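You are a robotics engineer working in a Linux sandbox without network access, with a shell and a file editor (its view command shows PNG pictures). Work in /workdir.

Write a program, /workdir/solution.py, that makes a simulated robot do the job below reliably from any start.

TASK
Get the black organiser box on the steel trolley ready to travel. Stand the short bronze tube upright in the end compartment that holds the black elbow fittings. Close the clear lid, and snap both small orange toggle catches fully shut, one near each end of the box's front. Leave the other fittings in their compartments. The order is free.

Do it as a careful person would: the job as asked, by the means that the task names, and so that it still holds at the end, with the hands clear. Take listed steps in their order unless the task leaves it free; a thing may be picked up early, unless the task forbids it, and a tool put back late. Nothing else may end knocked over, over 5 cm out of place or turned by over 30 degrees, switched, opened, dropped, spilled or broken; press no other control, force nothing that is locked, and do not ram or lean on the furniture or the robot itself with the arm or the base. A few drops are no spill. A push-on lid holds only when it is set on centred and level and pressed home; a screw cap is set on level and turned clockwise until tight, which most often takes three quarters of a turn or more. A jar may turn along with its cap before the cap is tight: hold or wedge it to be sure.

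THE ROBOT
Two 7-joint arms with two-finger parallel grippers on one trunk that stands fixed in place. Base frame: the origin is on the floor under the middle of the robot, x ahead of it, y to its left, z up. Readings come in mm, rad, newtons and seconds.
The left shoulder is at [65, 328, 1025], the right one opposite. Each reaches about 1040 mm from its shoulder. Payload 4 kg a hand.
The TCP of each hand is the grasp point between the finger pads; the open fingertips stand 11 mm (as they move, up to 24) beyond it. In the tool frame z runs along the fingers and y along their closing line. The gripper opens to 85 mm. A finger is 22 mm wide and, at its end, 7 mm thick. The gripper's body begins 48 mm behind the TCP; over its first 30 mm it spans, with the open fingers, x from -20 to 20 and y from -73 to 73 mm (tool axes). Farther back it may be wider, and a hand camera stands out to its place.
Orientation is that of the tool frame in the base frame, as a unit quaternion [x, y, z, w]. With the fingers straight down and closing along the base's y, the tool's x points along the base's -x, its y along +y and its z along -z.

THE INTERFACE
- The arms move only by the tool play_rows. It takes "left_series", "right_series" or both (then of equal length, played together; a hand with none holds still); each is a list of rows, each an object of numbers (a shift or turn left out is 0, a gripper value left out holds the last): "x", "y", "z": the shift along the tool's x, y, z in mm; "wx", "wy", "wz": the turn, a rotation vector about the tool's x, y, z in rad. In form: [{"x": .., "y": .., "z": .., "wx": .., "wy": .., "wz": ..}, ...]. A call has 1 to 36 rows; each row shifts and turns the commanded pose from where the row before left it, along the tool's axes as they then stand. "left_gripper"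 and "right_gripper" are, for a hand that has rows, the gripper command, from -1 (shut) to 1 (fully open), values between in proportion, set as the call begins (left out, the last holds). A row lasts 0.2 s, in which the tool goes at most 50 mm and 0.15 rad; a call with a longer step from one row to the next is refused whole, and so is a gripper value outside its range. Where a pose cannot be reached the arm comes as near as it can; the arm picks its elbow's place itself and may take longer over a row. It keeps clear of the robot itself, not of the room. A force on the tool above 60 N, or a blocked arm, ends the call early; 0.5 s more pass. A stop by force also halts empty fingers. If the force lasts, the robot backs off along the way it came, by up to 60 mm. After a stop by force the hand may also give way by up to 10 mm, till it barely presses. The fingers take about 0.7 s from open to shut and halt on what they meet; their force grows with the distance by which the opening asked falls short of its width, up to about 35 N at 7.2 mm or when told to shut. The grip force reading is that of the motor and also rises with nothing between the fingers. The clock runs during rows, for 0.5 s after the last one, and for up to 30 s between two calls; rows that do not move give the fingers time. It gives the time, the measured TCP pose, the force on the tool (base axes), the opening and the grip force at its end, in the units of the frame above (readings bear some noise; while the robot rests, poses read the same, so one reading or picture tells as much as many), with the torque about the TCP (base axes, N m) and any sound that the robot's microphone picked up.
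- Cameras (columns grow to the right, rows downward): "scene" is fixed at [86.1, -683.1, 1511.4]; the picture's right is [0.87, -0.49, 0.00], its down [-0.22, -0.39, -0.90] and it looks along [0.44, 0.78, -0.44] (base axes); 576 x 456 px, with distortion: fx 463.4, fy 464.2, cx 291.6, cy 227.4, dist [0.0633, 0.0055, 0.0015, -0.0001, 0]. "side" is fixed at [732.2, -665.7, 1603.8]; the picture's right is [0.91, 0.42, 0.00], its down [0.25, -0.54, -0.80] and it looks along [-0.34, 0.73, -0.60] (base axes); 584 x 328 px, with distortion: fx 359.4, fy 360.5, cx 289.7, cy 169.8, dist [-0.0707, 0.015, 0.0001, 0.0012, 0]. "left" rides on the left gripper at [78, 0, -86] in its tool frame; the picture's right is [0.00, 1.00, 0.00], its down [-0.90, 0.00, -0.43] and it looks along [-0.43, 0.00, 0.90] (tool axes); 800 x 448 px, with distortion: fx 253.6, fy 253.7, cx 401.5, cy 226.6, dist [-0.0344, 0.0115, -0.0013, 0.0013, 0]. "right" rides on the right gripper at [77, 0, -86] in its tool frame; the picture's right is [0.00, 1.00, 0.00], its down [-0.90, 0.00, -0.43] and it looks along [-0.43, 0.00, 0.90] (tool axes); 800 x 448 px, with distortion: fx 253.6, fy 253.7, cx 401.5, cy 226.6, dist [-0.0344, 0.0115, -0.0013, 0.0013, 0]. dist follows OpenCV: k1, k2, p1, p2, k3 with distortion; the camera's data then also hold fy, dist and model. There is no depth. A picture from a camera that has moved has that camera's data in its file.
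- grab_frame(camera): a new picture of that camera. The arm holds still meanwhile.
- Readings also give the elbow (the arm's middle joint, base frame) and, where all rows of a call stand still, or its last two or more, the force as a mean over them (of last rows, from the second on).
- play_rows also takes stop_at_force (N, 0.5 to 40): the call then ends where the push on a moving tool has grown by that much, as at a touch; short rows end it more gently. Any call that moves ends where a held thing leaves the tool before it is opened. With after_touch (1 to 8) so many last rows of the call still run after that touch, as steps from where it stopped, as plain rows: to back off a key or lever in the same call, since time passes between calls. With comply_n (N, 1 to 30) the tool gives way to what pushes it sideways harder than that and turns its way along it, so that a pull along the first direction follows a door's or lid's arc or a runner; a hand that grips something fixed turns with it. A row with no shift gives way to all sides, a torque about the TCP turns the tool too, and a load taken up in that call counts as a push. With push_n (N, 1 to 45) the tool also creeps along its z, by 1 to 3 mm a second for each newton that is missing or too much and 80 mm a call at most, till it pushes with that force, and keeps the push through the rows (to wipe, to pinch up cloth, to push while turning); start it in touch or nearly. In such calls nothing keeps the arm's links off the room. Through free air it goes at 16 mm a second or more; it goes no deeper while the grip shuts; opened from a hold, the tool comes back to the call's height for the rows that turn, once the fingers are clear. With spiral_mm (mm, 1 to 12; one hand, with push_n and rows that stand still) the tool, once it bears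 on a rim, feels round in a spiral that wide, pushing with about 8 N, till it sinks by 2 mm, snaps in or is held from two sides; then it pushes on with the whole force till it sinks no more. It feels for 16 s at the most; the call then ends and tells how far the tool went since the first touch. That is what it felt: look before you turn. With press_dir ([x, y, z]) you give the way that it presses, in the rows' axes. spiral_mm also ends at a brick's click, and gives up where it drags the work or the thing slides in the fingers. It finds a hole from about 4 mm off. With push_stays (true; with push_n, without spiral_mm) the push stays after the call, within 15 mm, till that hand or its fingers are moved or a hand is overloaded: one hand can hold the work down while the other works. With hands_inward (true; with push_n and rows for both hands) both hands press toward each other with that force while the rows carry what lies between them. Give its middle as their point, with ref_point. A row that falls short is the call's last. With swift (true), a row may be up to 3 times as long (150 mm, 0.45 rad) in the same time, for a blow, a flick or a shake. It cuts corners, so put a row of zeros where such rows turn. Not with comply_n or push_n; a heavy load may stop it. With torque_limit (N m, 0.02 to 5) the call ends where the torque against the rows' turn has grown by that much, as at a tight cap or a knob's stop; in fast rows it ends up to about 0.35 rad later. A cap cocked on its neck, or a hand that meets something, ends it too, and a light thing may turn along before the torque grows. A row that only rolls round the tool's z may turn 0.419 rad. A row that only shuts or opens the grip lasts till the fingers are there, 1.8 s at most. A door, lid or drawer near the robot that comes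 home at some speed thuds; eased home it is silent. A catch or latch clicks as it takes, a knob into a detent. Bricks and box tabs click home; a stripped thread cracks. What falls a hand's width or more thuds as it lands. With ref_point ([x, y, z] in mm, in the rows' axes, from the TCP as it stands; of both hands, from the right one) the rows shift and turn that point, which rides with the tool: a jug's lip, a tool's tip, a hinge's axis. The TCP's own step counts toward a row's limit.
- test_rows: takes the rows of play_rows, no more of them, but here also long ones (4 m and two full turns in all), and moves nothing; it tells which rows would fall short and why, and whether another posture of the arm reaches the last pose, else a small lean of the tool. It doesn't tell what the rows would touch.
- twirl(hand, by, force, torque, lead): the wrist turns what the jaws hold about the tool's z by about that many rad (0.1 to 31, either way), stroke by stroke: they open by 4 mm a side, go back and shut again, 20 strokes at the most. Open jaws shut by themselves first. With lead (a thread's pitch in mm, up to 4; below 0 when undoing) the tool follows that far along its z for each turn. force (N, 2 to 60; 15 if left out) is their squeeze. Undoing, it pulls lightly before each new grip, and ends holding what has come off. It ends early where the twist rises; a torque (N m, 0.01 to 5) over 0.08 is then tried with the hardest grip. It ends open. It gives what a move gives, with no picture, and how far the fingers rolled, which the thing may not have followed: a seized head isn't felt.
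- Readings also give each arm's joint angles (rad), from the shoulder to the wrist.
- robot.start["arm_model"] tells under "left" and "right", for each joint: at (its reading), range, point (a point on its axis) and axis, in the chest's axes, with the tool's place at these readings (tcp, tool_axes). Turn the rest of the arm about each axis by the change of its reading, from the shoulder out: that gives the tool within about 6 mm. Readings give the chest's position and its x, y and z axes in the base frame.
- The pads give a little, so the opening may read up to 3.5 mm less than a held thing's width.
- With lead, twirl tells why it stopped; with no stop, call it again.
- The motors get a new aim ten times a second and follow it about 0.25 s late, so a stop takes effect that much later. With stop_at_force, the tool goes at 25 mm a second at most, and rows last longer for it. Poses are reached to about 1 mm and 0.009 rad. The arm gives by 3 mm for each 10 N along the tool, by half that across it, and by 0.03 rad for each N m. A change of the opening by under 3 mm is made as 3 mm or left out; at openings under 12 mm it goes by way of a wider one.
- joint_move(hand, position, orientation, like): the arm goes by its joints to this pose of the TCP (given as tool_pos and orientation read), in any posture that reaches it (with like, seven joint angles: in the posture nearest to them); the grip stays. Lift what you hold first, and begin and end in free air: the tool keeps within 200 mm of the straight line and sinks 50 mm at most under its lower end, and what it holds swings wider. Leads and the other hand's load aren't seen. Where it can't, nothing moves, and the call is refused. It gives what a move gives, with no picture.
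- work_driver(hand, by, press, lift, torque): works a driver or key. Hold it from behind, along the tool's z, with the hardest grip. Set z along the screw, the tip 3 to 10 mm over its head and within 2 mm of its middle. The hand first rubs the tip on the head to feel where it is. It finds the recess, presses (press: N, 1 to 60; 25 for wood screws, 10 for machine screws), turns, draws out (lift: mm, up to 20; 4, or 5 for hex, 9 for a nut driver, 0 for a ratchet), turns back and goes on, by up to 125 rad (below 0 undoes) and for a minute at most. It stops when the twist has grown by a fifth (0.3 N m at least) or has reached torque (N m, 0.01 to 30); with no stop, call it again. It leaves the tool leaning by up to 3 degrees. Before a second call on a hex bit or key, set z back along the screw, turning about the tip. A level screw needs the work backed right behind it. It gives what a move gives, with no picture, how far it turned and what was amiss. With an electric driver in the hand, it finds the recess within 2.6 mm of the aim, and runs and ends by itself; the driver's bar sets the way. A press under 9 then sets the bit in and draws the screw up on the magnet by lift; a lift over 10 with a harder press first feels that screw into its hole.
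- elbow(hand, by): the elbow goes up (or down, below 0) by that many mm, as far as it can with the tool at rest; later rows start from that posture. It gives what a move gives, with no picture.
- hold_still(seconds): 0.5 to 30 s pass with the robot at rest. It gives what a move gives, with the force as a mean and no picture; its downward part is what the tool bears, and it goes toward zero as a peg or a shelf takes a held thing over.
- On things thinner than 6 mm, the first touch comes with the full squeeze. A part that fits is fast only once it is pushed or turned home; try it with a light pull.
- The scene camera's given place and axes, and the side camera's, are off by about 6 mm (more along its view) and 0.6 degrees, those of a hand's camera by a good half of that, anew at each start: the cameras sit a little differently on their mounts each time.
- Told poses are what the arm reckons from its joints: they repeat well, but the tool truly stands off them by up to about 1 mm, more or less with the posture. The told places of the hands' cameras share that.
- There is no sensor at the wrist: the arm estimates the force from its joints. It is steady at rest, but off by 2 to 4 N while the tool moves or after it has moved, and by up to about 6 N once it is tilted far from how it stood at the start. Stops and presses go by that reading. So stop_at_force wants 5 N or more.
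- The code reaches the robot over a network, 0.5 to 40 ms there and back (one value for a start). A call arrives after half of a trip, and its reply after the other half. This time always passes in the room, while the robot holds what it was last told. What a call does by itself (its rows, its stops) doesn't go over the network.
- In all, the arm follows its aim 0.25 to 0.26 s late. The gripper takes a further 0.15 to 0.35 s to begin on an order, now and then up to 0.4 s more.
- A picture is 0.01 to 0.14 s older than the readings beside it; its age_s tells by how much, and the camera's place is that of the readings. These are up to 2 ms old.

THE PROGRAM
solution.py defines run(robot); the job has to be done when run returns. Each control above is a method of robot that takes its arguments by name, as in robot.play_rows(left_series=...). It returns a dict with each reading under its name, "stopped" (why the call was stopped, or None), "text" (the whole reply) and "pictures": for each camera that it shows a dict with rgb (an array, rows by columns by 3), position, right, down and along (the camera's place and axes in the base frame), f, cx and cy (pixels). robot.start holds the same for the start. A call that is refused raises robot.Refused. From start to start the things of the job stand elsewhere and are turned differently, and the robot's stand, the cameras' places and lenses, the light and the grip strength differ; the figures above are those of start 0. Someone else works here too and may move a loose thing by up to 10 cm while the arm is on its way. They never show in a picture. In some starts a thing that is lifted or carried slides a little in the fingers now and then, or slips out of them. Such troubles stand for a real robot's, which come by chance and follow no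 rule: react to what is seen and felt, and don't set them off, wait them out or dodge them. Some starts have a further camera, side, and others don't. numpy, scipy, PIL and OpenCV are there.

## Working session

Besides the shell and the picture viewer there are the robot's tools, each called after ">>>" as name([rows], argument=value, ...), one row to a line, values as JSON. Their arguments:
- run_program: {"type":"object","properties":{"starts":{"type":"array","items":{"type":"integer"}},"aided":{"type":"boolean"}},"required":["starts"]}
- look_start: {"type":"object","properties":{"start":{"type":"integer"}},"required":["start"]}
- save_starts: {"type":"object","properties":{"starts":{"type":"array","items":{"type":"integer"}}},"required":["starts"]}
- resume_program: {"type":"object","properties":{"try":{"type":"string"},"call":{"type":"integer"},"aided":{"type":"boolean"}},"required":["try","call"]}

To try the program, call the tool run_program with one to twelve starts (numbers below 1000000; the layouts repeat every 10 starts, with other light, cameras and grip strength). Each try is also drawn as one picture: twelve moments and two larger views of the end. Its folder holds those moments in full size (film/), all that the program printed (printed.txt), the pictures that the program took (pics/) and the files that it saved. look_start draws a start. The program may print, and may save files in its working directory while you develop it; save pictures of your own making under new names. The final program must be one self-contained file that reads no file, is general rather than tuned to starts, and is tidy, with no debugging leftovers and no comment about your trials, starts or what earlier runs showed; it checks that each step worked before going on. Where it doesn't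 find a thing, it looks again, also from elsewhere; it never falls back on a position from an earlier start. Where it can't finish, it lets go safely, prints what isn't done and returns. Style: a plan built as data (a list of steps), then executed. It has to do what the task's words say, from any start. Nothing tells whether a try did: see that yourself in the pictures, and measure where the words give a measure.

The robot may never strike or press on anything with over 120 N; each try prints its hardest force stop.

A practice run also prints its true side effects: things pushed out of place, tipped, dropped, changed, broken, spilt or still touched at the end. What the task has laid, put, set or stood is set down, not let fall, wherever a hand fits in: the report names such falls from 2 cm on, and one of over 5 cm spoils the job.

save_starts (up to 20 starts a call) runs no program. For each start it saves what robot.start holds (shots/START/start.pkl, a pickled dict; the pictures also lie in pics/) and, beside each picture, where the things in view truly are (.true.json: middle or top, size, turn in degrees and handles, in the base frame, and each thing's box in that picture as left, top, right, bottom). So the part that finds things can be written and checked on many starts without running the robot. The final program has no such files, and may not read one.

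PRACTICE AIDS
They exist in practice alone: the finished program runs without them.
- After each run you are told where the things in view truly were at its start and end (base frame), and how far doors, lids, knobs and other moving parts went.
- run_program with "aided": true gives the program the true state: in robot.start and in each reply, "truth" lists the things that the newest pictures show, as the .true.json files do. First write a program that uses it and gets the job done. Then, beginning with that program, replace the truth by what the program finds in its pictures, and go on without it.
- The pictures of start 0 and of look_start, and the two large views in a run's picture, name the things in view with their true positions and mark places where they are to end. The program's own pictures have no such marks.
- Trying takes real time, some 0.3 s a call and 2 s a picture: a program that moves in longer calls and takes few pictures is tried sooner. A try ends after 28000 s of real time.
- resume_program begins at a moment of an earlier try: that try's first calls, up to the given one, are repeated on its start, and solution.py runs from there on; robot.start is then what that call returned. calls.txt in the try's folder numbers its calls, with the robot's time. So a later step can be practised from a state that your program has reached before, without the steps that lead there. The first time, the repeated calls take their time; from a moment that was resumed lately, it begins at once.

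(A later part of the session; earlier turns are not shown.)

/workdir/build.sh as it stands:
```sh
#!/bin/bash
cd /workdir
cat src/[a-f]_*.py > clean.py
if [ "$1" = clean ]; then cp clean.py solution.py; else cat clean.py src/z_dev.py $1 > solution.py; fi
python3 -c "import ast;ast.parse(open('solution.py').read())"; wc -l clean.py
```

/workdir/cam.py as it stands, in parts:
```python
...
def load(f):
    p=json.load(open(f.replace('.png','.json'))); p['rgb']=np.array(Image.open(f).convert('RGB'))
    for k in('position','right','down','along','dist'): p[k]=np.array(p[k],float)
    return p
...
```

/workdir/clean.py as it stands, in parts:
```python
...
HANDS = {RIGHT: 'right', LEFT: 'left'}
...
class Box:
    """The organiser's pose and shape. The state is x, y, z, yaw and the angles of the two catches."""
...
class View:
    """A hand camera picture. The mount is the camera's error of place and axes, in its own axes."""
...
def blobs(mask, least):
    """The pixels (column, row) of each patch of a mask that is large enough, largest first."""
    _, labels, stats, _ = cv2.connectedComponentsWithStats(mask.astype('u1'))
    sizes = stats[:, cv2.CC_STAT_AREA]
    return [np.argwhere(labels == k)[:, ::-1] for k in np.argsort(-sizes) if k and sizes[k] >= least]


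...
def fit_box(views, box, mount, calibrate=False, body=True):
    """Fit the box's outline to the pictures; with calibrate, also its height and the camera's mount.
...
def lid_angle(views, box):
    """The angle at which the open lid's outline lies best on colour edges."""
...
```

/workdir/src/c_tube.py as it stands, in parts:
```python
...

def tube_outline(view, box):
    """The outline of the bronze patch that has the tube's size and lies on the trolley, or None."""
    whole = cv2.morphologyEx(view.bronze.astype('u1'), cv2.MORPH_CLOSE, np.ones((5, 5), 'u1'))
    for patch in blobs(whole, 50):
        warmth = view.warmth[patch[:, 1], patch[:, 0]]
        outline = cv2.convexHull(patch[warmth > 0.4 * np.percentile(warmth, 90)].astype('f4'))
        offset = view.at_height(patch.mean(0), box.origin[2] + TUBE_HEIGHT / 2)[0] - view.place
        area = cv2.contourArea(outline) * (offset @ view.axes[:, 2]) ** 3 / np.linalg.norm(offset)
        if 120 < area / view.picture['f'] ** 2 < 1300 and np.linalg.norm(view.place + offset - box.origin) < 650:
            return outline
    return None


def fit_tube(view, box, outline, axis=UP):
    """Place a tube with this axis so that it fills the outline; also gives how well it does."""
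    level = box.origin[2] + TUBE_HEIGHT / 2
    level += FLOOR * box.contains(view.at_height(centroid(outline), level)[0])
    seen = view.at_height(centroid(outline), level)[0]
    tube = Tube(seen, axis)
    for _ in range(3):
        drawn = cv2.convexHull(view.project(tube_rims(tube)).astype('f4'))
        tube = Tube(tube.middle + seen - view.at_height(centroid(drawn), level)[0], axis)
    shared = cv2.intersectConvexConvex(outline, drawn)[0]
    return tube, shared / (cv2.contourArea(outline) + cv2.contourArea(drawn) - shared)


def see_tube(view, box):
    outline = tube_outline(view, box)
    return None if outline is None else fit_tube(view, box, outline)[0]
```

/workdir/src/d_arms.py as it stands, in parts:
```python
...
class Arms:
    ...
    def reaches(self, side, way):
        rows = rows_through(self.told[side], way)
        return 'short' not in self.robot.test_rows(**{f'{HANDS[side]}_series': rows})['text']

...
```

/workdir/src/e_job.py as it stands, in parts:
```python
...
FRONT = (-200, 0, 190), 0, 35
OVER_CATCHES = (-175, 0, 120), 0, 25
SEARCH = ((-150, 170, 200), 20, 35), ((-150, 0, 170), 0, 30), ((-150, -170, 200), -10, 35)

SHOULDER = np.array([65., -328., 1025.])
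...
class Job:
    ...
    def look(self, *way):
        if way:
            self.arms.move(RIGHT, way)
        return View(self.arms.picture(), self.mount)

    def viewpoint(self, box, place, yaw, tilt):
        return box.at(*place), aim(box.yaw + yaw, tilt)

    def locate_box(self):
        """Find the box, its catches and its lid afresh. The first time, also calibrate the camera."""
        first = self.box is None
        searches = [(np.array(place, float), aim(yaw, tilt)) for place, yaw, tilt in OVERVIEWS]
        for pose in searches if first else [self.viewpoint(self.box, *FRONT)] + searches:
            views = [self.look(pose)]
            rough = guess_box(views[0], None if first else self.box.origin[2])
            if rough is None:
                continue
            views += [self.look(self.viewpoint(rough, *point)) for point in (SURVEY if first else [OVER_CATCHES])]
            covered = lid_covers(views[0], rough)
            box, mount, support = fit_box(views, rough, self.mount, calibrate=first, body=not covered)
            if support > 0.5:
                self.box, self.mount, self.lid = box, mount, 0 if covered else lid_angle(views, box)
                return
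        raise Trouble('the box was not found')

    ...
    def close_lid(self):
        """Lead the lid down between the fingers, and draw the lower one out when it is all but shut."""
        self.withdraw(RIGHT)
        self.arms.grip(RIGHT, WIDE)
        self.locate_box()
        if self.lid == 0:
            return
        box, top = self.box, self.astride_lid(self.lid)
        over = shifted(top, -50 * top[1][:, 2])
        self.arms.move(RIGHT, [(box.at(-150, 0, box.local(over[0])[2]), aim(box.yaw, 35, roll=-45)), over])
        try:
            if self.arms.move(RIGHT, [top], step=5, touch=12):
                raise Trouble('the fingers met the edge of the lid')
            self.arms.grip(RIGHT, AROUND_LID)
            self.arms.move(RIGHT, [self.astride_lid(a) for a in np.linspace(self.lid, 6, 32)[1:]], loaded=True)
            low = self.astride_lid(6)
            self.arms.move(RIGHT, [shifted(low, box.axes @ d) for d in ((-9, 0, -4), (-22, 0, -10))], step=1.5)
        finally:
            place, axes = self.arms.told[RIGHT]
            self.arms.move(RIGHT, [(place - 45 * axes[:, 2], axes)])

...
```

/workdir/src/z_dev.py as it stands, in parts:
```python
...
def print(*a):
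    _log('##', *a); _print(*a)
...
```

View /workdir/pics/a.png

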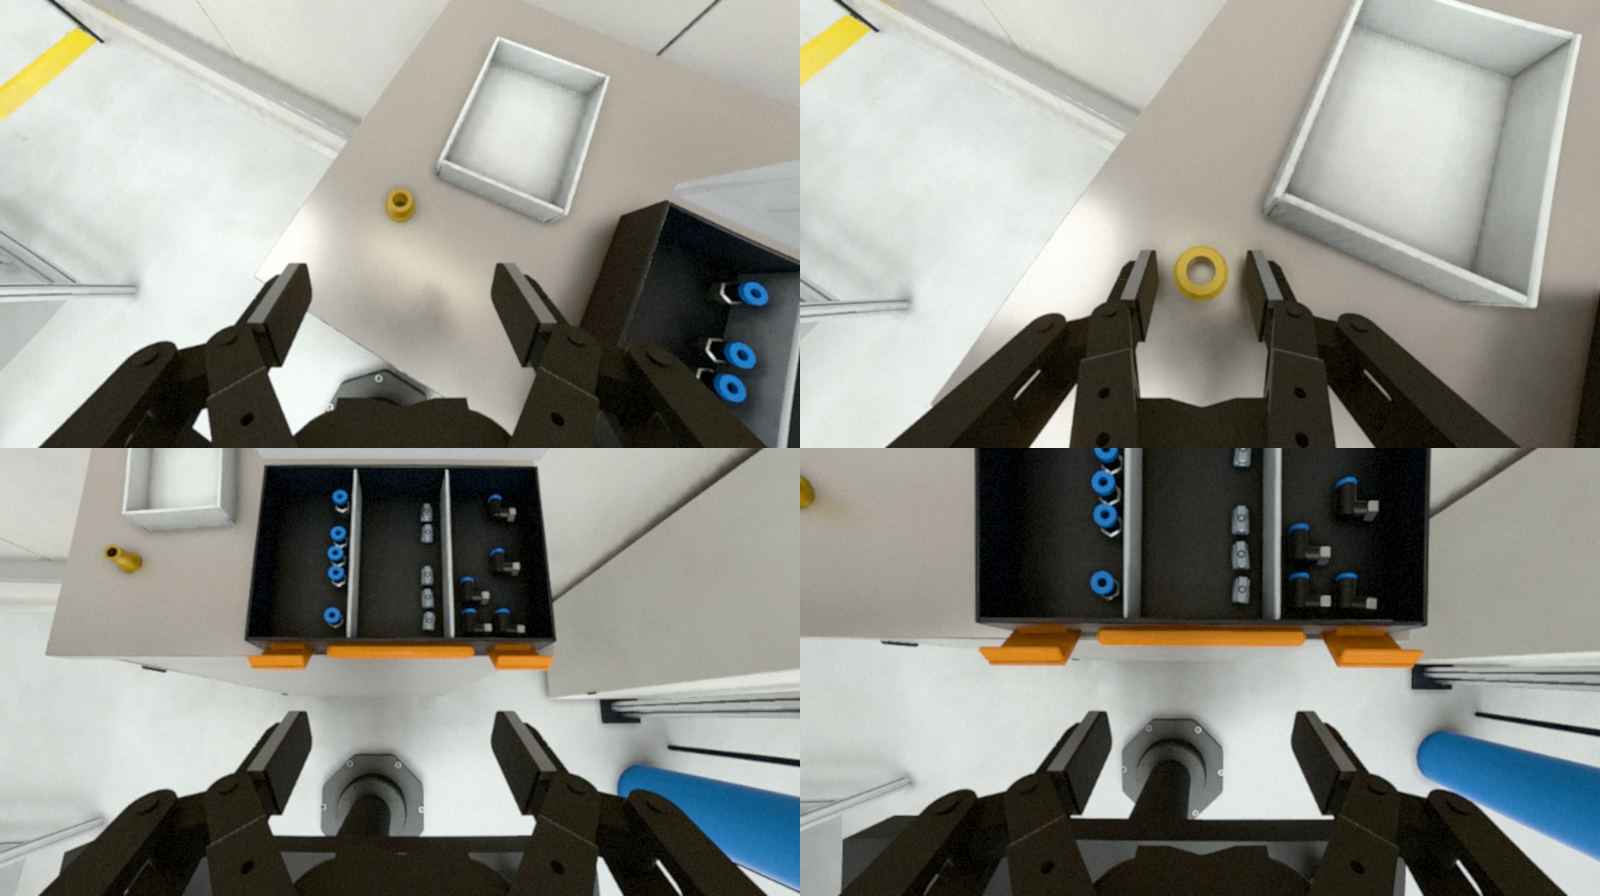

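```bash
cd /workdir; cat > t7.py <<'E'
import pickle,glob
from clean import *
np.set_printoptions(precision=2,suppress=True,linewidth=200)
P={int(f[-7:-4]):pickle.load(open(f,'rb')) for f in sorted(glob.glob('runs/008_start0/p*.pkl'))}
print([ (t['name'],t.get('pivot')) for t in P[6][1] if 'pivot' in t])
for ks in ((6,8,10,12),(6,8,10),(8,10),(8,10,12),(6,8,10,12,14,19,21,23),(6,8,10,12,26,31,147)):
    V=[View(P[k][0],np.zeros(6)) for k in ks]
    b,m,s=fit_box(V,Box([586,-120,920,0,45,45]),np.zeros(6),True); print(ks,b.state,m,s)
b,m,s=fit_box([View(P[k][0],np.zeros(6)) for k in (6,8,10,12)],Box([586,-120,920,0,45,45]),np.zeros(6),True)
for k in (6,8,10,12,14,19,21,23,26,31,147):
    v=View(P[k][0],m); bb,_,s=fit_box([v],b,m); print(k,bb.state,round(s,2))
E
python3 t7.py
```

```text
[('organiser box lid', [698.0, -120.0, 966.0]), ('near organiser catch', [480.0, -245.0, 950.0]), ('far organiser catch', [480.0, 5.0, 950.0])]
(6, 8, 10, 12) [ 588.85 -120.38  919.24    0.06   43.41   42.73] [-0.33  0.22  5.   -0.57  0.26 -0.19] 0.7928388746803069
(6, 8, 10) [ 588.78 -120.66  923.84   -0.07   44.55   43.91] [-0.56  2.    1.09 -0.24  0.26 -0.08] 0.8302828618968386
(8, 10) [ 588.78 -120.69  924.88   -0.18   45.35   45.78] [-0.34  2.1   0.06 -0.24  0.19 -0.  ] 0.8082595870206489
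(8, 10, 12) [ 588.81 -120.34  919.3     0.18   44.21   43.46] [ 0.12  0.87  5.33 -0.44  0.22 -0.32] 0.7346153846153847
(6, 8, 10, 12, 14, 19, 21, 23) [ 588.95 -120.34  919.91   -0.16   43.5    43.7 ] [-0.36 -0.07  4.49 -0.57  0.21 -0.01] 0.7723802914642609
(6, 8, 10, 12, 26, 31, 147) [ 588.82 -120.25  920.17    0.02   44.43   43.57] [-0.72  1.25  4.6  -0.39  0.3  -0.12] 0.7717647058823529
6 [ 589.03 -120.36  919.24    0.07   43.64   42.5 ] 0.85
8 [ 589.05 -120.62  919.24   -0.01   43.41   45.58] 0.81
10 [ 588.89 -120.71  919.24    0.05   45.1    42.73] 0.81
12 [ 587.82 -119.82  919.25    0.17   41.52   40.46] 0.66
14 [ 588.85 -119.81  919.24    0.03   43.27   44.17] 0.83
19 [ 588.39 -120.07  919.25    0.12   43.57   42.26] 0.7
21 [ 588.69 -120.56  919.24   -0.12   50.59   47.87] 0.74
23 [ 590.45 -120.53  919.24    0.03   43.41   42.73] 0.98
26 [ 592.23 -121.12  919.24    0.34   43.41   42.73] 0.82
31 [ 588.85 -120.38  919.24    0.06   43.41   42.73] 0.0
147 [ 589.72 -120.04  919.25    0.17   43.41   42.73] 0.91
```

```bash
cd /workdir; python3 - <<'E'
s=open('src/c_tube.py').read()
a=s.index('def tube_outline'); b=s.index('def fit_tube'); c=s.index('def see_tube')
s=s[:a]+s[b:c]+'''def tube_outline(view, box):
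    """The outline of the bronze patch near the box that is most like the tube in size and shape, or None."""
    whole = cv2.morphologyEx(view.bronze.astype('u1'), cv2.MORPH_CLOSE, np.ones((5, 5), 'u1'))
    best, likeness = None, 0.35
    for patch in blobs(whole, 50):
        warmth = view.warmth[patch[:, 1], patch[:, 0]]
        outline = cv2.convexHull(patch[warmth > 0.4 * np.percentile(warmth, 90)].astype('f4'))
        if patch.min() > 0 and patch[:, 0].max() < whole.shape[1] - 1 and cv2.contourArea(outline) > 30:
            tube, match = fit_tube(view, box, outline)
            if match > likeness and np.linalg.norm(tube.middle - box.origin) < 650:
                best, likeness = outline, match
    return best


'''+s[c:]
open('src/c_tube.py','w').write(s)
s=open('src/e_job.py').read()
s=s.replace('''                self.box, self.mount, self.lid = box, mount, 0 if covered else lid_angle(views, box)
                return
''','''                self.box, self.mount = box, mount
                if covered or not self.lid:
                    self.lid = 0 if covered else lid_angle(views, box)
                return
''')
s=s.replace('''            return
        box, top =''','''            return
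        self.lid = lid_angle([self.look(self.viewpoint(self.box, *OVER_LID))], self.box)
        box, top =''')
s=s.replace('''OVER_CATCHES = (-175, 0, 120), 0, 25
''','''OVER_CATCHES = (-175, 0, 120), 0, 25
OVER_LID = (-125, 0, 300), 0, 42
''')
open('src/e_job.py','w').write(s)
s=open('src/d_arms.py').read()
s=s.replace("return 'short' not in self.robot.test_rows(**{f'{HANDS[side]}_series': rows})['text']","return 'every row is in reach' in self.robot.test_rows(**{f'{HANDS[side]}_series': rows})['text']")
open('src/d_arms.py','w').write(s)
E
./build.sh
```

```text
834 clean.py
```

>>> run_program(starts=[1,2,3,6,8,9], aided=true)

```text
start 1: the program ran to its end; ended at 383 s after 226 calls; force stops 0; side effects: count bush tipped; picture: runs/009_start1/film.png
truly, at the start (base frame, mm): bronze bush middle [541.0, 224.0, 931.0], turned 135.0 degrees; organiser box front compartment top [561.0, -100.0, 924.0], turned -6.0 degrees; organiser box lid middle [662.0, -1.0, 1076.0], turned to 75.0 degrees (shut 0.0, open 100.0); near organiser catch middle [433.0, -101.0, 957.0], turned to 45.0 degrees (shut 0.0, open 70.0); far organiser catch middle [461.0, 147.0, 957.0], turned to 45.0 degrees (shut 0.0, open 70.0); six millimetre elbow fitting middle [481.0, -111.0, 932.0], turned -10.0 degrees; six millimetre push-in fitting middle [505.0, 93.0, 938.0], turned -5.0 degrees; six millimetre elbow fitting middle [560.0, -120.0, 932.0], turned -7.0 degrees; six millimetre elbow fitting middle [485.0, -72.0, 932.0], turned -6.0 degrees; six millimetre elbow fitting middle [526.0, -76.0, 932.0], turned -5.0 degrees; six millimetre push-in fitting middle [556.0, 86.0, 938.0], turned -6.0 degrees; six millimetre push-in fitting middle [581.0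, 85.0, 938.0], turned -8.0 degrees; six millimetre elbow fitting middle [636.0, -129.0, 932.0], turned -8.0 degrees; six millimetre push-in fitting middle [607.0, 80.0, 938.0], turned -8.0 degrees; slot nut middle [495.0, -17.0, 928.0], turned -11.0 degrees; slot nut middle [525.0, -19.0, 928.0], turned -2.0 degrees
truly, at the end (base frame, mm): bronze bush middle [517.0, 154.0, 935.0], turned -155.0 degrees; organiser box front compartment top [561.0, -100.0, 924.0], turned -6.0 degrees; organiser box lid middle [662.0, -1.0, 1076.0], turned to 75.0 degrees (shut 0.0, open 100.0); near organiser catch middle [433.0, -101.0, 957.0], turned to 45.1 degrees (shut 0.0, open 70.0); far organiser catch middle [460.0, 147.0, 957.0], turned to 45.1 degrees (shut 0.0, open 70.0); six millimetre elbow fitting middle [481.0, -111.0, 932.0], turned -10.0 degrees; six millimetre elbow fitting middle [559.0, -120.0, 932.0], turned -7.0 degrees; six millimetre elbow fitting middle [485.0, -72.0, 932.0], turned -6.0 degrees; six millimetre elbow fitting middle [526.0, -76.0, 932.0], turned -5.0 degrees; six millimetre elbow fitting middle [636.0, -129.0, 932.0], turned -8.0 degrees; slot nut middle [495.0, -17.0, 928.0], turned -11.0 degrees; slot nut middle [525.0, -19.0, 928.0], turned -2.0 degrees; slot nut middle [555.0, -22.0, 928.0], turned -6.0 degrees; slot nut middle [613.0, -30.0, 928.0], turned -10.0 degrees; organiser box middle [566.0, 10.0, 942.0], turned -6.0 degrees; slot nut middle [644.0, -33.0, 928.0], turned -8.0 degrees
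truly, parts that move: organiser box lid turns from 0 (shut) to 100 (open) degrees: 75 at the start, 75 to 75 on the way, 75 at the end; near organiser catch turns from 0 (shut) to 70 (open) degrees: 45 at the start, 45 to 45.1 on the way, 45.1 at the end; far organiser catch turns from 0 (shut) to 70 (open) degrees: 45 at the start, 45 to 45.1 on the way, 45.1 at the end
find the compartment with the elbows: done
stand the tube in it: stopped in row 7 (right hand): the held thing left the tool; the commanded pose is now the measured one
stand the tube in it: the fingers met something on their way to the tube
stand the tube in it: the fingers met something on their way to the tube
stand the tube in it: the fingers met something on their way to the tube
stand the tube in it: the fingers met something on their way to the tube
stand the tube in it: the fingers met something on their way to the tube
stand the tube in it: the fingers met something on their way to the tube
stand the tube in it: the fingers met something on their way to the tube
Not done: stand the tube in it; close the lid; snap the right catch; snap the left catch

start 2: the program ran to its end; ended at 254 s after 126 calls; force stops 0; side effects: none; picture: runs/009_start2/film.png
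truly, at the start (base frame, mm): bronze bush middle [601.0, 309.0, 931.0], turned 139.0 degrees; organiser box front compartment top [597.0, -180.0, 924.0], turned 0.0 degrees; organiser box lid middle [686.0, -70.0, 1076.0], turned to 75.0 degrees (shut 0.0, open 100.0); near organiser catch middle [470.0, -195.0, 957.0], turned to 45.0 degrees (shut 0.0, open 70.0); far organiser catch middle [470.0, 55.0, 957.0], turned to 45.0 degrees (shut 0.0, open 70.0); six millimetre elbow fitting middle [518.0, -199.0, 932.0], turned -4.0 degrees; six millimetre elbow fitting middle [519.0, -160.0, 932.0], turned 0.0 degrees; six millimetre elbow fitting middle [559.0, -159.0, 932.0], turned 1.0 degrees; six millimetre elbow fitting middle [598.0, -199.0, 932.0], turned 0.0 degrees; slot nut middle [522.0, -104.0, 928.0], turned -5.0 degrees; slot nut middle [552.0, -103.0, 928.0], turned 4.0 degrees; slot nut middle [582.0, -103.0, 928.0], turned 0.0 degrees; six millimetre elbow fitting middle [674.0, -201.0, 932.0], turned -2.0 degrees; organiser box middle [590.0, -70.0, 942.0], turned 0.0 degrees; slot nut middle [641.0, -104.0, 928.0], turned -3.0 degrees; six millimetre push-in fitting middle [520.0, 6.0, 938.0], turned 2.0 degrees
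truly, at the end (base frame, mm): bronze bush middle [642.0, -170.0, 935.0], turned 111.0 degrees; organiser box front compartment top [597.0, -180.0, 924.0], turned 0.0 degrees; organiser box lid middle [597.0, -70.0, 973.0], turned to -0.0 degrees (shut 0.0, open 100.0); near organiser catch middle [481.0, -195.0, 970.0], turned to 0.0 degrees (shut 0.0, open 70.0); far organiser catch middle [481.0, 55.0, 970.0], turned to 0.0 degrees (shut 0.0, open 70.0); six millimetre elbow fitting middle [518.0, -199.0, 932.0], turned -4.0 degrees; six millimetre elbow fitting middle [559.0, -159.0, 932.0], turned 1.0 degrees; six millimetre elbow fitting middle [597.0, -199.0, 932.0], turned 0.0 degrees; slot nut middle [522.0, -104.0, 928.0], turned -5.0 degrees; slot nut middle [552.0, -103.0, 928.0], turned 4.0 degrees; slot nut middle [582.0, -103.0, 928.0], turned 0.0 degrees; six millimetre elbow fitting middle [674.0, -201.0, 932.0], turned -2.0 degrees; organiser box middle [590.0, -70.0, 942.0], turned 0.0 degrees; slot nut middle [641.0, -104.0, 928.0], turned -3.0 degrees; six millimetre push-in fitting middle [520.0, 6.0, 938.0], turned 2.0 degrees; slot nut middle [672.0, -104.0, 928.0], turned -1.0 degrees
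truly, parts that move: organiser box lid turns from 0 (shut) to 100 (open) degrees: 75 at the start, -0 to 75 on the way, -0 at the end; near organiser catch turns from 0 (shut) to 70 (open) degrees: 45 at the start, -0 to 45.1 on the way, 0 at the end; far organiser catch turns from 0 (shut) to 70 (open) degrees: 45 at the start, -0 to 45.2 on the way, 0 at the end
find the compartment with the elbows: done
stand the tube in it: done
close the lid: done
snap the right catch: done
snap the left catch: done

start 3: the program ran to its end; ended at 301 s after 156 calls; force stops 0; side effects: count bush tipped; picture: runs/009_start3/film.png
truly, at the start (base frame, mm): bronze bush middle [568.0, 205.0, 931.0], turned -116.0 degrees; organiser box front compartment top [584.0, -180.0, 924.0], turned 0.0 degrees; organiser box lid middle [673.0, -70.0, 1076.0], turned to 75.0 degrees (shut 0.0, open 100.0); near organiser catch middle [457.0, -195.0, 957.0], turned to 45.0 degrees (shut 0.0, open 70.0); far organiser catch middle [457.0, 55.0, 957.0], turned to 45.0 degrees (shut 0.0, open 70.0); six millimetre elbow fitting middle [505.0, -199.0, 932.0], turned -4.0 degrees; six millimetre elbow fitting middle [506.0, -160.0, 932.0], turned 0.0 degrees; six millimetre elbow fitting middle [546.0, -159.0, 932.0], turned 1.0 degrees; six millimetre elbow fitting middle [585.0, -199.0, 932.0], turned 0.0 degrees; slot nut middle [509.0, -104.0, 928.0], turned -5.0 degrees; slot nut middle [539.0, -103.0, 928.0], turned 4.0 degrees; slot nut middle [569.0, -103.0, 928.0], turned 0.0 degrees; six millimetre elbow fitting middle [661.0, -201.0, 932.0], turned -2.0 degrees; organiser box middle [577.0, -70.0, 942.0], turned 0.0 degrees; slot nut middle [628.0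, -104.0, 928.0], turned -3.0 degrees; six millimetre push-in fitting middle [507.0, 6.0, 938.0], turned 2.0 degrees
truly, at the end (base frame, mm): bronze bush middle [631.0, -167.0, 935.0], turned -60.0 degrees; organiser box front compartment top [588.0, -179.0, 924.0], turned 0.0 degrees; organiser box lid middle [587.0, -69.0, 973.0], turned to -0.0 degrees (shut 0.0, open 100.0); near organiser catch middle [472.0, -195.0, 970.0], turned to 0.0 degrees (shut 0.0, open 70.0); far organiser catch middle [470.0, 55.0, 970.0], turned to 0.0 degrees (shut 0.0, open 70.0); six millimetre elbow fitting middle [510.0, -199.0, 932.0], turned -3.0 degrees; six millimetre elbow fitting middle [510.0, -160.0, 932.0], turned 1.0 degrees; six millimetre elbow fitting middle [550.0, -159.0, 932.0], turned 2.0 degrees; six millimetre elbow fitting middle [589.0, -198.0, 932.0], turned 0.0 degrees; slot nut middle [513.0, -104.0, 928.0], turned -4.0 degrees; slot nut middle [542.0, -102.0, 928.0], turned 5.0 degrees; slot nut middle [573.0, -102.0, 928.0], turned 0.0 degrees; six millimetre elbow fitting middle [666.0, -199.0, 932.0], turned -2.0 degrees; organiser box middle [580.0, -69.0, 942.0], turned 0.0 degrees; slot nut middle [632.0, -103.0, 928.0], turned -3.0 degrees; six millimetre push-in fitting middle [510.0, 7.0, 938.0], turned 2.0 degrees
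truly, parts that move: organiser box lid turns from 0 (shut) to 100 (open) degrees: 75 at the start, -0 to 75 on the way, -0 at the end; near organiser catch turns from 0 (shut) to 70 (open) degrees: 45 at the start, -0 to 45.1 on the way, 0 at the end; far organiser catch turns from 0 (shut) to 70 (open) degrees: 45 at the start, -0 to 45.2 on the way, 0 at the end
find the compartment with the elbows: done
stand the tube in it: stopped in row 11 (right hand): the held thing left the tool; the commanded pose is now the measured one
stand the tube in it: done
close the lid: done
snap the right catch: done
snap the left catch: done

start 6: the program ran to its end; ended at 256 s after 126 calls; force stops 0; side effects: none; picture: runs/009_start6/film.png
truly, at the start (base frame, mm): bronze bush middle [493.0, 298.0, 931.0], turned -159.0 degrees; organiser box front compartment top [570.0, -180.0, 924.0], turned 0.0 degrees; organiser box lid middle [659.0, -70.0, 1076.0], turned to 75.0 degrees (shut 0.0, open 100.0); near organiser catch middle [443.0, -195.0, 957.0], turned to 45.0 degrees (shut 0.0, open 70.0); far organiser catch middle [443.0, 55.0, 957.0], turned to 45.0 degrees (shut 0.0, open 70.0); six millimetre elbow fitting middle [491.0, -199.0, 932.0], turned -4.0 degrees; six millimetre elbow fitting middle [492.0, -160.0, 932.0], turned 0.0 degrees; six millimetre elbow fitting middle [532.0, -159.0, 932.0], turned 1.0 degrees; six millimetre elbow fitting middle [571.0, -199.0, 932.0], turned 0.0 degrees; slot nut middle [495.0, -104.0, 928.0], turned -5.0 degrees; slot nut middle [525.0, -103.0, 928.0], turned 4.0 degrees; slot nut middle [555.0, -103.0, 928.0], turned 0.0 degrees; six millimetre elbow fitting middle [647.0, -201.0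, 932.0], turned -2.0 degrees; organiser box middle [563.0, -70.0, 942.0], turned 0.0 degrees; slot nut middle [614.0, -104.0, 928.0], turned -3.0 degrees; six millimetre push-in fitting middle [493.0, 6.0, 938.0], turned 2.0 degrees
truly, at the end (base frame, mm): bronze bush middle [616.0, -160.0, 935.0], turned -175.0 degrees; organiser box front compartment top [573.0, -179.0, 924.0], turned 0.0 degrees; organiser box lid middle [573.0, -69.0, 973.0], turned to -0.0 degrees (shut 0.0, open 100.0); near organiser catch middle [457.0, -194.0, 970.0], turned to 0.0 degrees (shut 0.0, open 70.0); far organiser catch middle [457.0, 56.0, 970.0], turned to 0.0 degrees (shut 0.0, open 70.0); six millimetre elbow fitting middle [494.0, -199.0, 932.0], turned -4.0 degrees; six millimetre elbow fitting middle [495.0, -159.0, 932.0], turned 1.0 degrees; six millimetre elbow fitting middle [535.0, -159.0, 932.0], turned 1.0 degrees; six millimetre elbow fitting middle [574.0, -199.0, 932.0], turned 0.0 degrees; slot nut middle [498.0, -103.0, 928.0], turned -5.0 degrees; slot nut middle [528.0, -102.0, 928.0], turned 5.0 degrees; slot nut middle [558.0, -102.0, 928.0], turned 0.0 degrees; six millimetre elbow fitting middle [651.0, -200.0, 932.0], turned -2.0 degrees; organiser box middle [566.0, -69.0, 942.0], turned 0.0 degrees; slot nut middle [617.0, -103.0, 928.0], turned -3.0 degrees; slot nut middle [648.0, -103.0, 928.0], turned -1.0 degrees
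truly, parts that move: organiser box lid turns from 0 (shut) to 100 (open) degrees: 75 at the start, -0 to 75 on the way, -0 at the end; near organiser catch turns from 0 (shut) to 70 (open) degrees: 45 at the start, 0 to 45.1 on the way, 0 at the end; far organiser catch turns from 0 (shut) to 70 (open) degrees: 45 at the start, -0 to 45.2 on the way, 0 at the end
find the compartment with the elbows: done
stand the tube in it: done
close the lid: done
snap the right catch: done
snap the left catch: done

start 8: the program ran to its end; ended at 285 s after 147 calls; force stops 0; side effects: none; picture: runs/009_start8/film.png
truly, at the start (base frame, mm): bronze bush middle [584.0, 203.0, 931.0], turned -152.0 degrees; organiser box front compartment top [630.0, -154.0, 924.0], turned 0.0 degrees; organiser box lid middle [719.0, -44.0, 1076.0], turned to 75.0 degrees (shut 0.0, open 100.0); near organiser catch middle [503.0, -169.0, 957.0], turned to 45.0 degrees (shut 0.0, open 70.0); far organiser catch middle [503.0, 81.0, 957.0], turned to 45.0 degrees (shut 0.0, open 70.0); six millimetre elbow fitting middle [551.0, -173.0, 932.0], turned -4.0 degrees; six millimetre elbow fitting middle [552.0, -134.0, 932.0], turned 0.0 degrees; six millimetre elbow fitting middle [592.0, -133.0, 932.0], turned 1.0 degrees; six millimetre elbow fitting middle [631.0, -173.0, 932.0], turned 0.0 degrees; slot nut middle [555.0, -78.0, 928.0], turned -5.0 degrees; slot nut middle [585.0, -77.0, 928.0], turned 4.0 degrees; six millimetre push-in fitting middle [553.0, 32.0, 938.0], turned 2.0 degrees; slot nut middle [615.0, -77.0, 928.0], turned 0.0 degrees; six millimetre elbow fitting middle [707.0, -175.0, 932.0], turned -2.0 degrees; six millimetre push-in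 fitting middle [605.0, 30.0, 938.0], turned 1.0 degrees; organiser box middle [623.0, -44.0, 942.0], turned 0.0 degrees
truly, at the end (base frame, mm): bronze bush middle [674.0, -135.0, 935.0], turned -177.0 degrees; organiser box front compartment top [632.0, -153.0, 924.0], turned 0.0 degrees; organiser box lid middle [632.0, -43.0, 973.0], turned to -0.0 degrees (shut 0.0, open 100.0); near organiser catch middle [516.0, -168.0, 970.0], turned to 0.0 degrees (shut 0.0, open 70.0); far organiser catch middle [517.0, 82.0, 970.0], turned to 0.0 degrees (shut 0.0, open 70.0); six millimetre elbow fitting middle [553.0, -173.0, 932.0], turned -4.0 degrees; six millimetre elbow fitting middle [554.0, -133.0, 932.0], turned 0.0 degrees; six millimetre elbow fitting middle [594.0, -133.0, 932.0], turned 1.0 degrees; six millimetre elbow fitting middle [633.0, -173.0, 932.0], turned 0.0 degrees; slot nut middle [557.0, -77.0, 928.0], turned -5.0 degrees; slot nut middle [587.0, -76.0, 928.0], turned 4.0 degrees; slot nut middle [617.0, -76.0, 928.0], turned 0.0 degrees; six millimetre elbow fitting middle [710.0, -174.0, 932.0], turned -2.0 degrees; organiser box middle [625.0, -43.0, 942.0], turned 0.0 degrees; slot nut middle [677.0, -78.0, 928.0], turned -3.0 degrees
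truly, parts that move: organiser box lid turns from 0 (shut) to 100 (open) degrees: 75 at the start, -0 to 75 on the way, -0 at the end; near organiser catch turns from 0 (shut) to 70 (open) degrees: 45 at the start, -0 to 45.1 on the way, 0 at the end; far organiser catch turns from 0 (shut) to 70 (open) degrees: 45 at the start, -0 to 45.1 on the way, 0 at the end
find the compartment with the elbows: done
stand the tube in it: the tube has been moved
stand the tube in it: done
close the lid: done
snap the right catch: done
snap the left catch: done

start 9: the program ran to its end; ended at 263 s after 131 calls; force stops 0; side effects: none; picture: runs/009_start9/film.png
truly, at the start (base frame, mm): bronze bush middle [654.0, 116.0, 931.0], turned 108.0 degrees; organiser box front compartment top [600.0, -265.0, 924.0], turned -6.0 degrees; organiser box lid middle [700.0, -165.0, 1076.0], turned to 75.0 degrees (shut 0.0, open 100.0); near organiser catch middle [472.0, -268.0, 957.0], turned to 45.0 degrees (shut 0.0, open 70.0); far organiser catch middle [497.0, -19.0, 957.0], turned to 45.0 degrees (shut 0.0, open 70.0); six millimetre elbow fitting middle [520.0, -277.0, 932.0], turned -10.0 degrees; six millimetre elbow fitting middle [524.0, -238.0, 932.0], turned -5.0 degrees; six millimetre elbow fitting middle [564.0, -241.0, 932.0], turned -5.0 degrees; slot nut middle [533.0, -182.0, 928.0], turned -11.0 degrees; six millimetre elbow fitting middle [599.0, -285.0, 932.0], turned -6.0 degrees; slot nut middle [563.0, -184.0, 928.0], turned -1.0 degrees; slot nut middle [593.0, -187.0, 928.0], turned -6.0 degrees; organiser box middle [604.0, -155.0, 942.0], turned -6.0 degrees; six millimetre elbow fitting middle [675.0, -294.0, 932.0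], turned -8.0 degrees; six millimetre push-in fitting middle [542.0, -73.0, 938.0], turned -4.0 degrees; slot nut middle [652.0, -194.0, 928.0], turned -9.0 degrees
truly, at the end (base frame, mm): bronze bush middle [654.0, -260.0, 935.0], turned 106.0 degrees; organiser box front compartment top [601.0, -267.0, 924.0], turned -5.0 degrees; organiser box lid middle [612.0, -158.0, 973.0], turned to -0.0 degrees (shut 0.0, open 100.0); near organiser catch middle [485.0, -271.0, 970.0], turned to 0.0 degrees (shut 0.0, open 70.0); far organiser catch middle [497.0, -21.0, 957.0], turned to 45.2 degrees (shut 0.0, open 70.0); six millimetre elbow fitting middle [521.0, -279.0, 932.0], turned -9.0 degrees; six millimetre elbow fitting middle [525.0, -240.0, 932.0], turned -5.0 degrees; six millimetre elbow fitting middle [566.0, -243.0, 932.0], turned -4.0 degrees; slot nut middle [534.0, -185.0, 928.0], turned -10.0 degrees; six millimetre elbow fitting middle [600.0, -287.0, 932.0], turned -6.0 degrees; slot nut middle [564.0, -186.0, 928.0], turned -1.0 degrees; slot nut middle [594.0, -189.0, 928.0], turned -5.0 degrees; organiser box middle [605.0, -157.0, 942.0], turned -5.0 degrees; six millimetre elbow fitting middle [677.0, -295.0, 932.0], turned -7.0 degrees; six millimetre push-in fitting middle [542.0, -75.0, 938.0], turned -4.0 degrees; slot nut middle [653.0, -196.0, 928.0], turned -9.0 degrees
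truly, parts that move: organiser box lid turns from 0 (shut) to 100 (open) degrees: 75 at the start, -0 to 75 on the way, -0 at the end; near organiser catch turns from 0 (shut) to 70 (open) degrees: 45 at the start, 0 to 45.1 on the way, 0 at the end; far organiser catch turns from 0 (shut) to 70 (open) degrees: 45 at the start, 45 to 45.2 on the way, 45.2 at the end
find the compartment with the elbows: done
stand the tube in it: done
close the lid: done
snap the right catch: done
snap the left catch: the left hand fell short of its aim
snap the left catch: the left hand fell short of its aim
snap the left catch: the left hand fell short of its aim
Not done: snap the left catch
```

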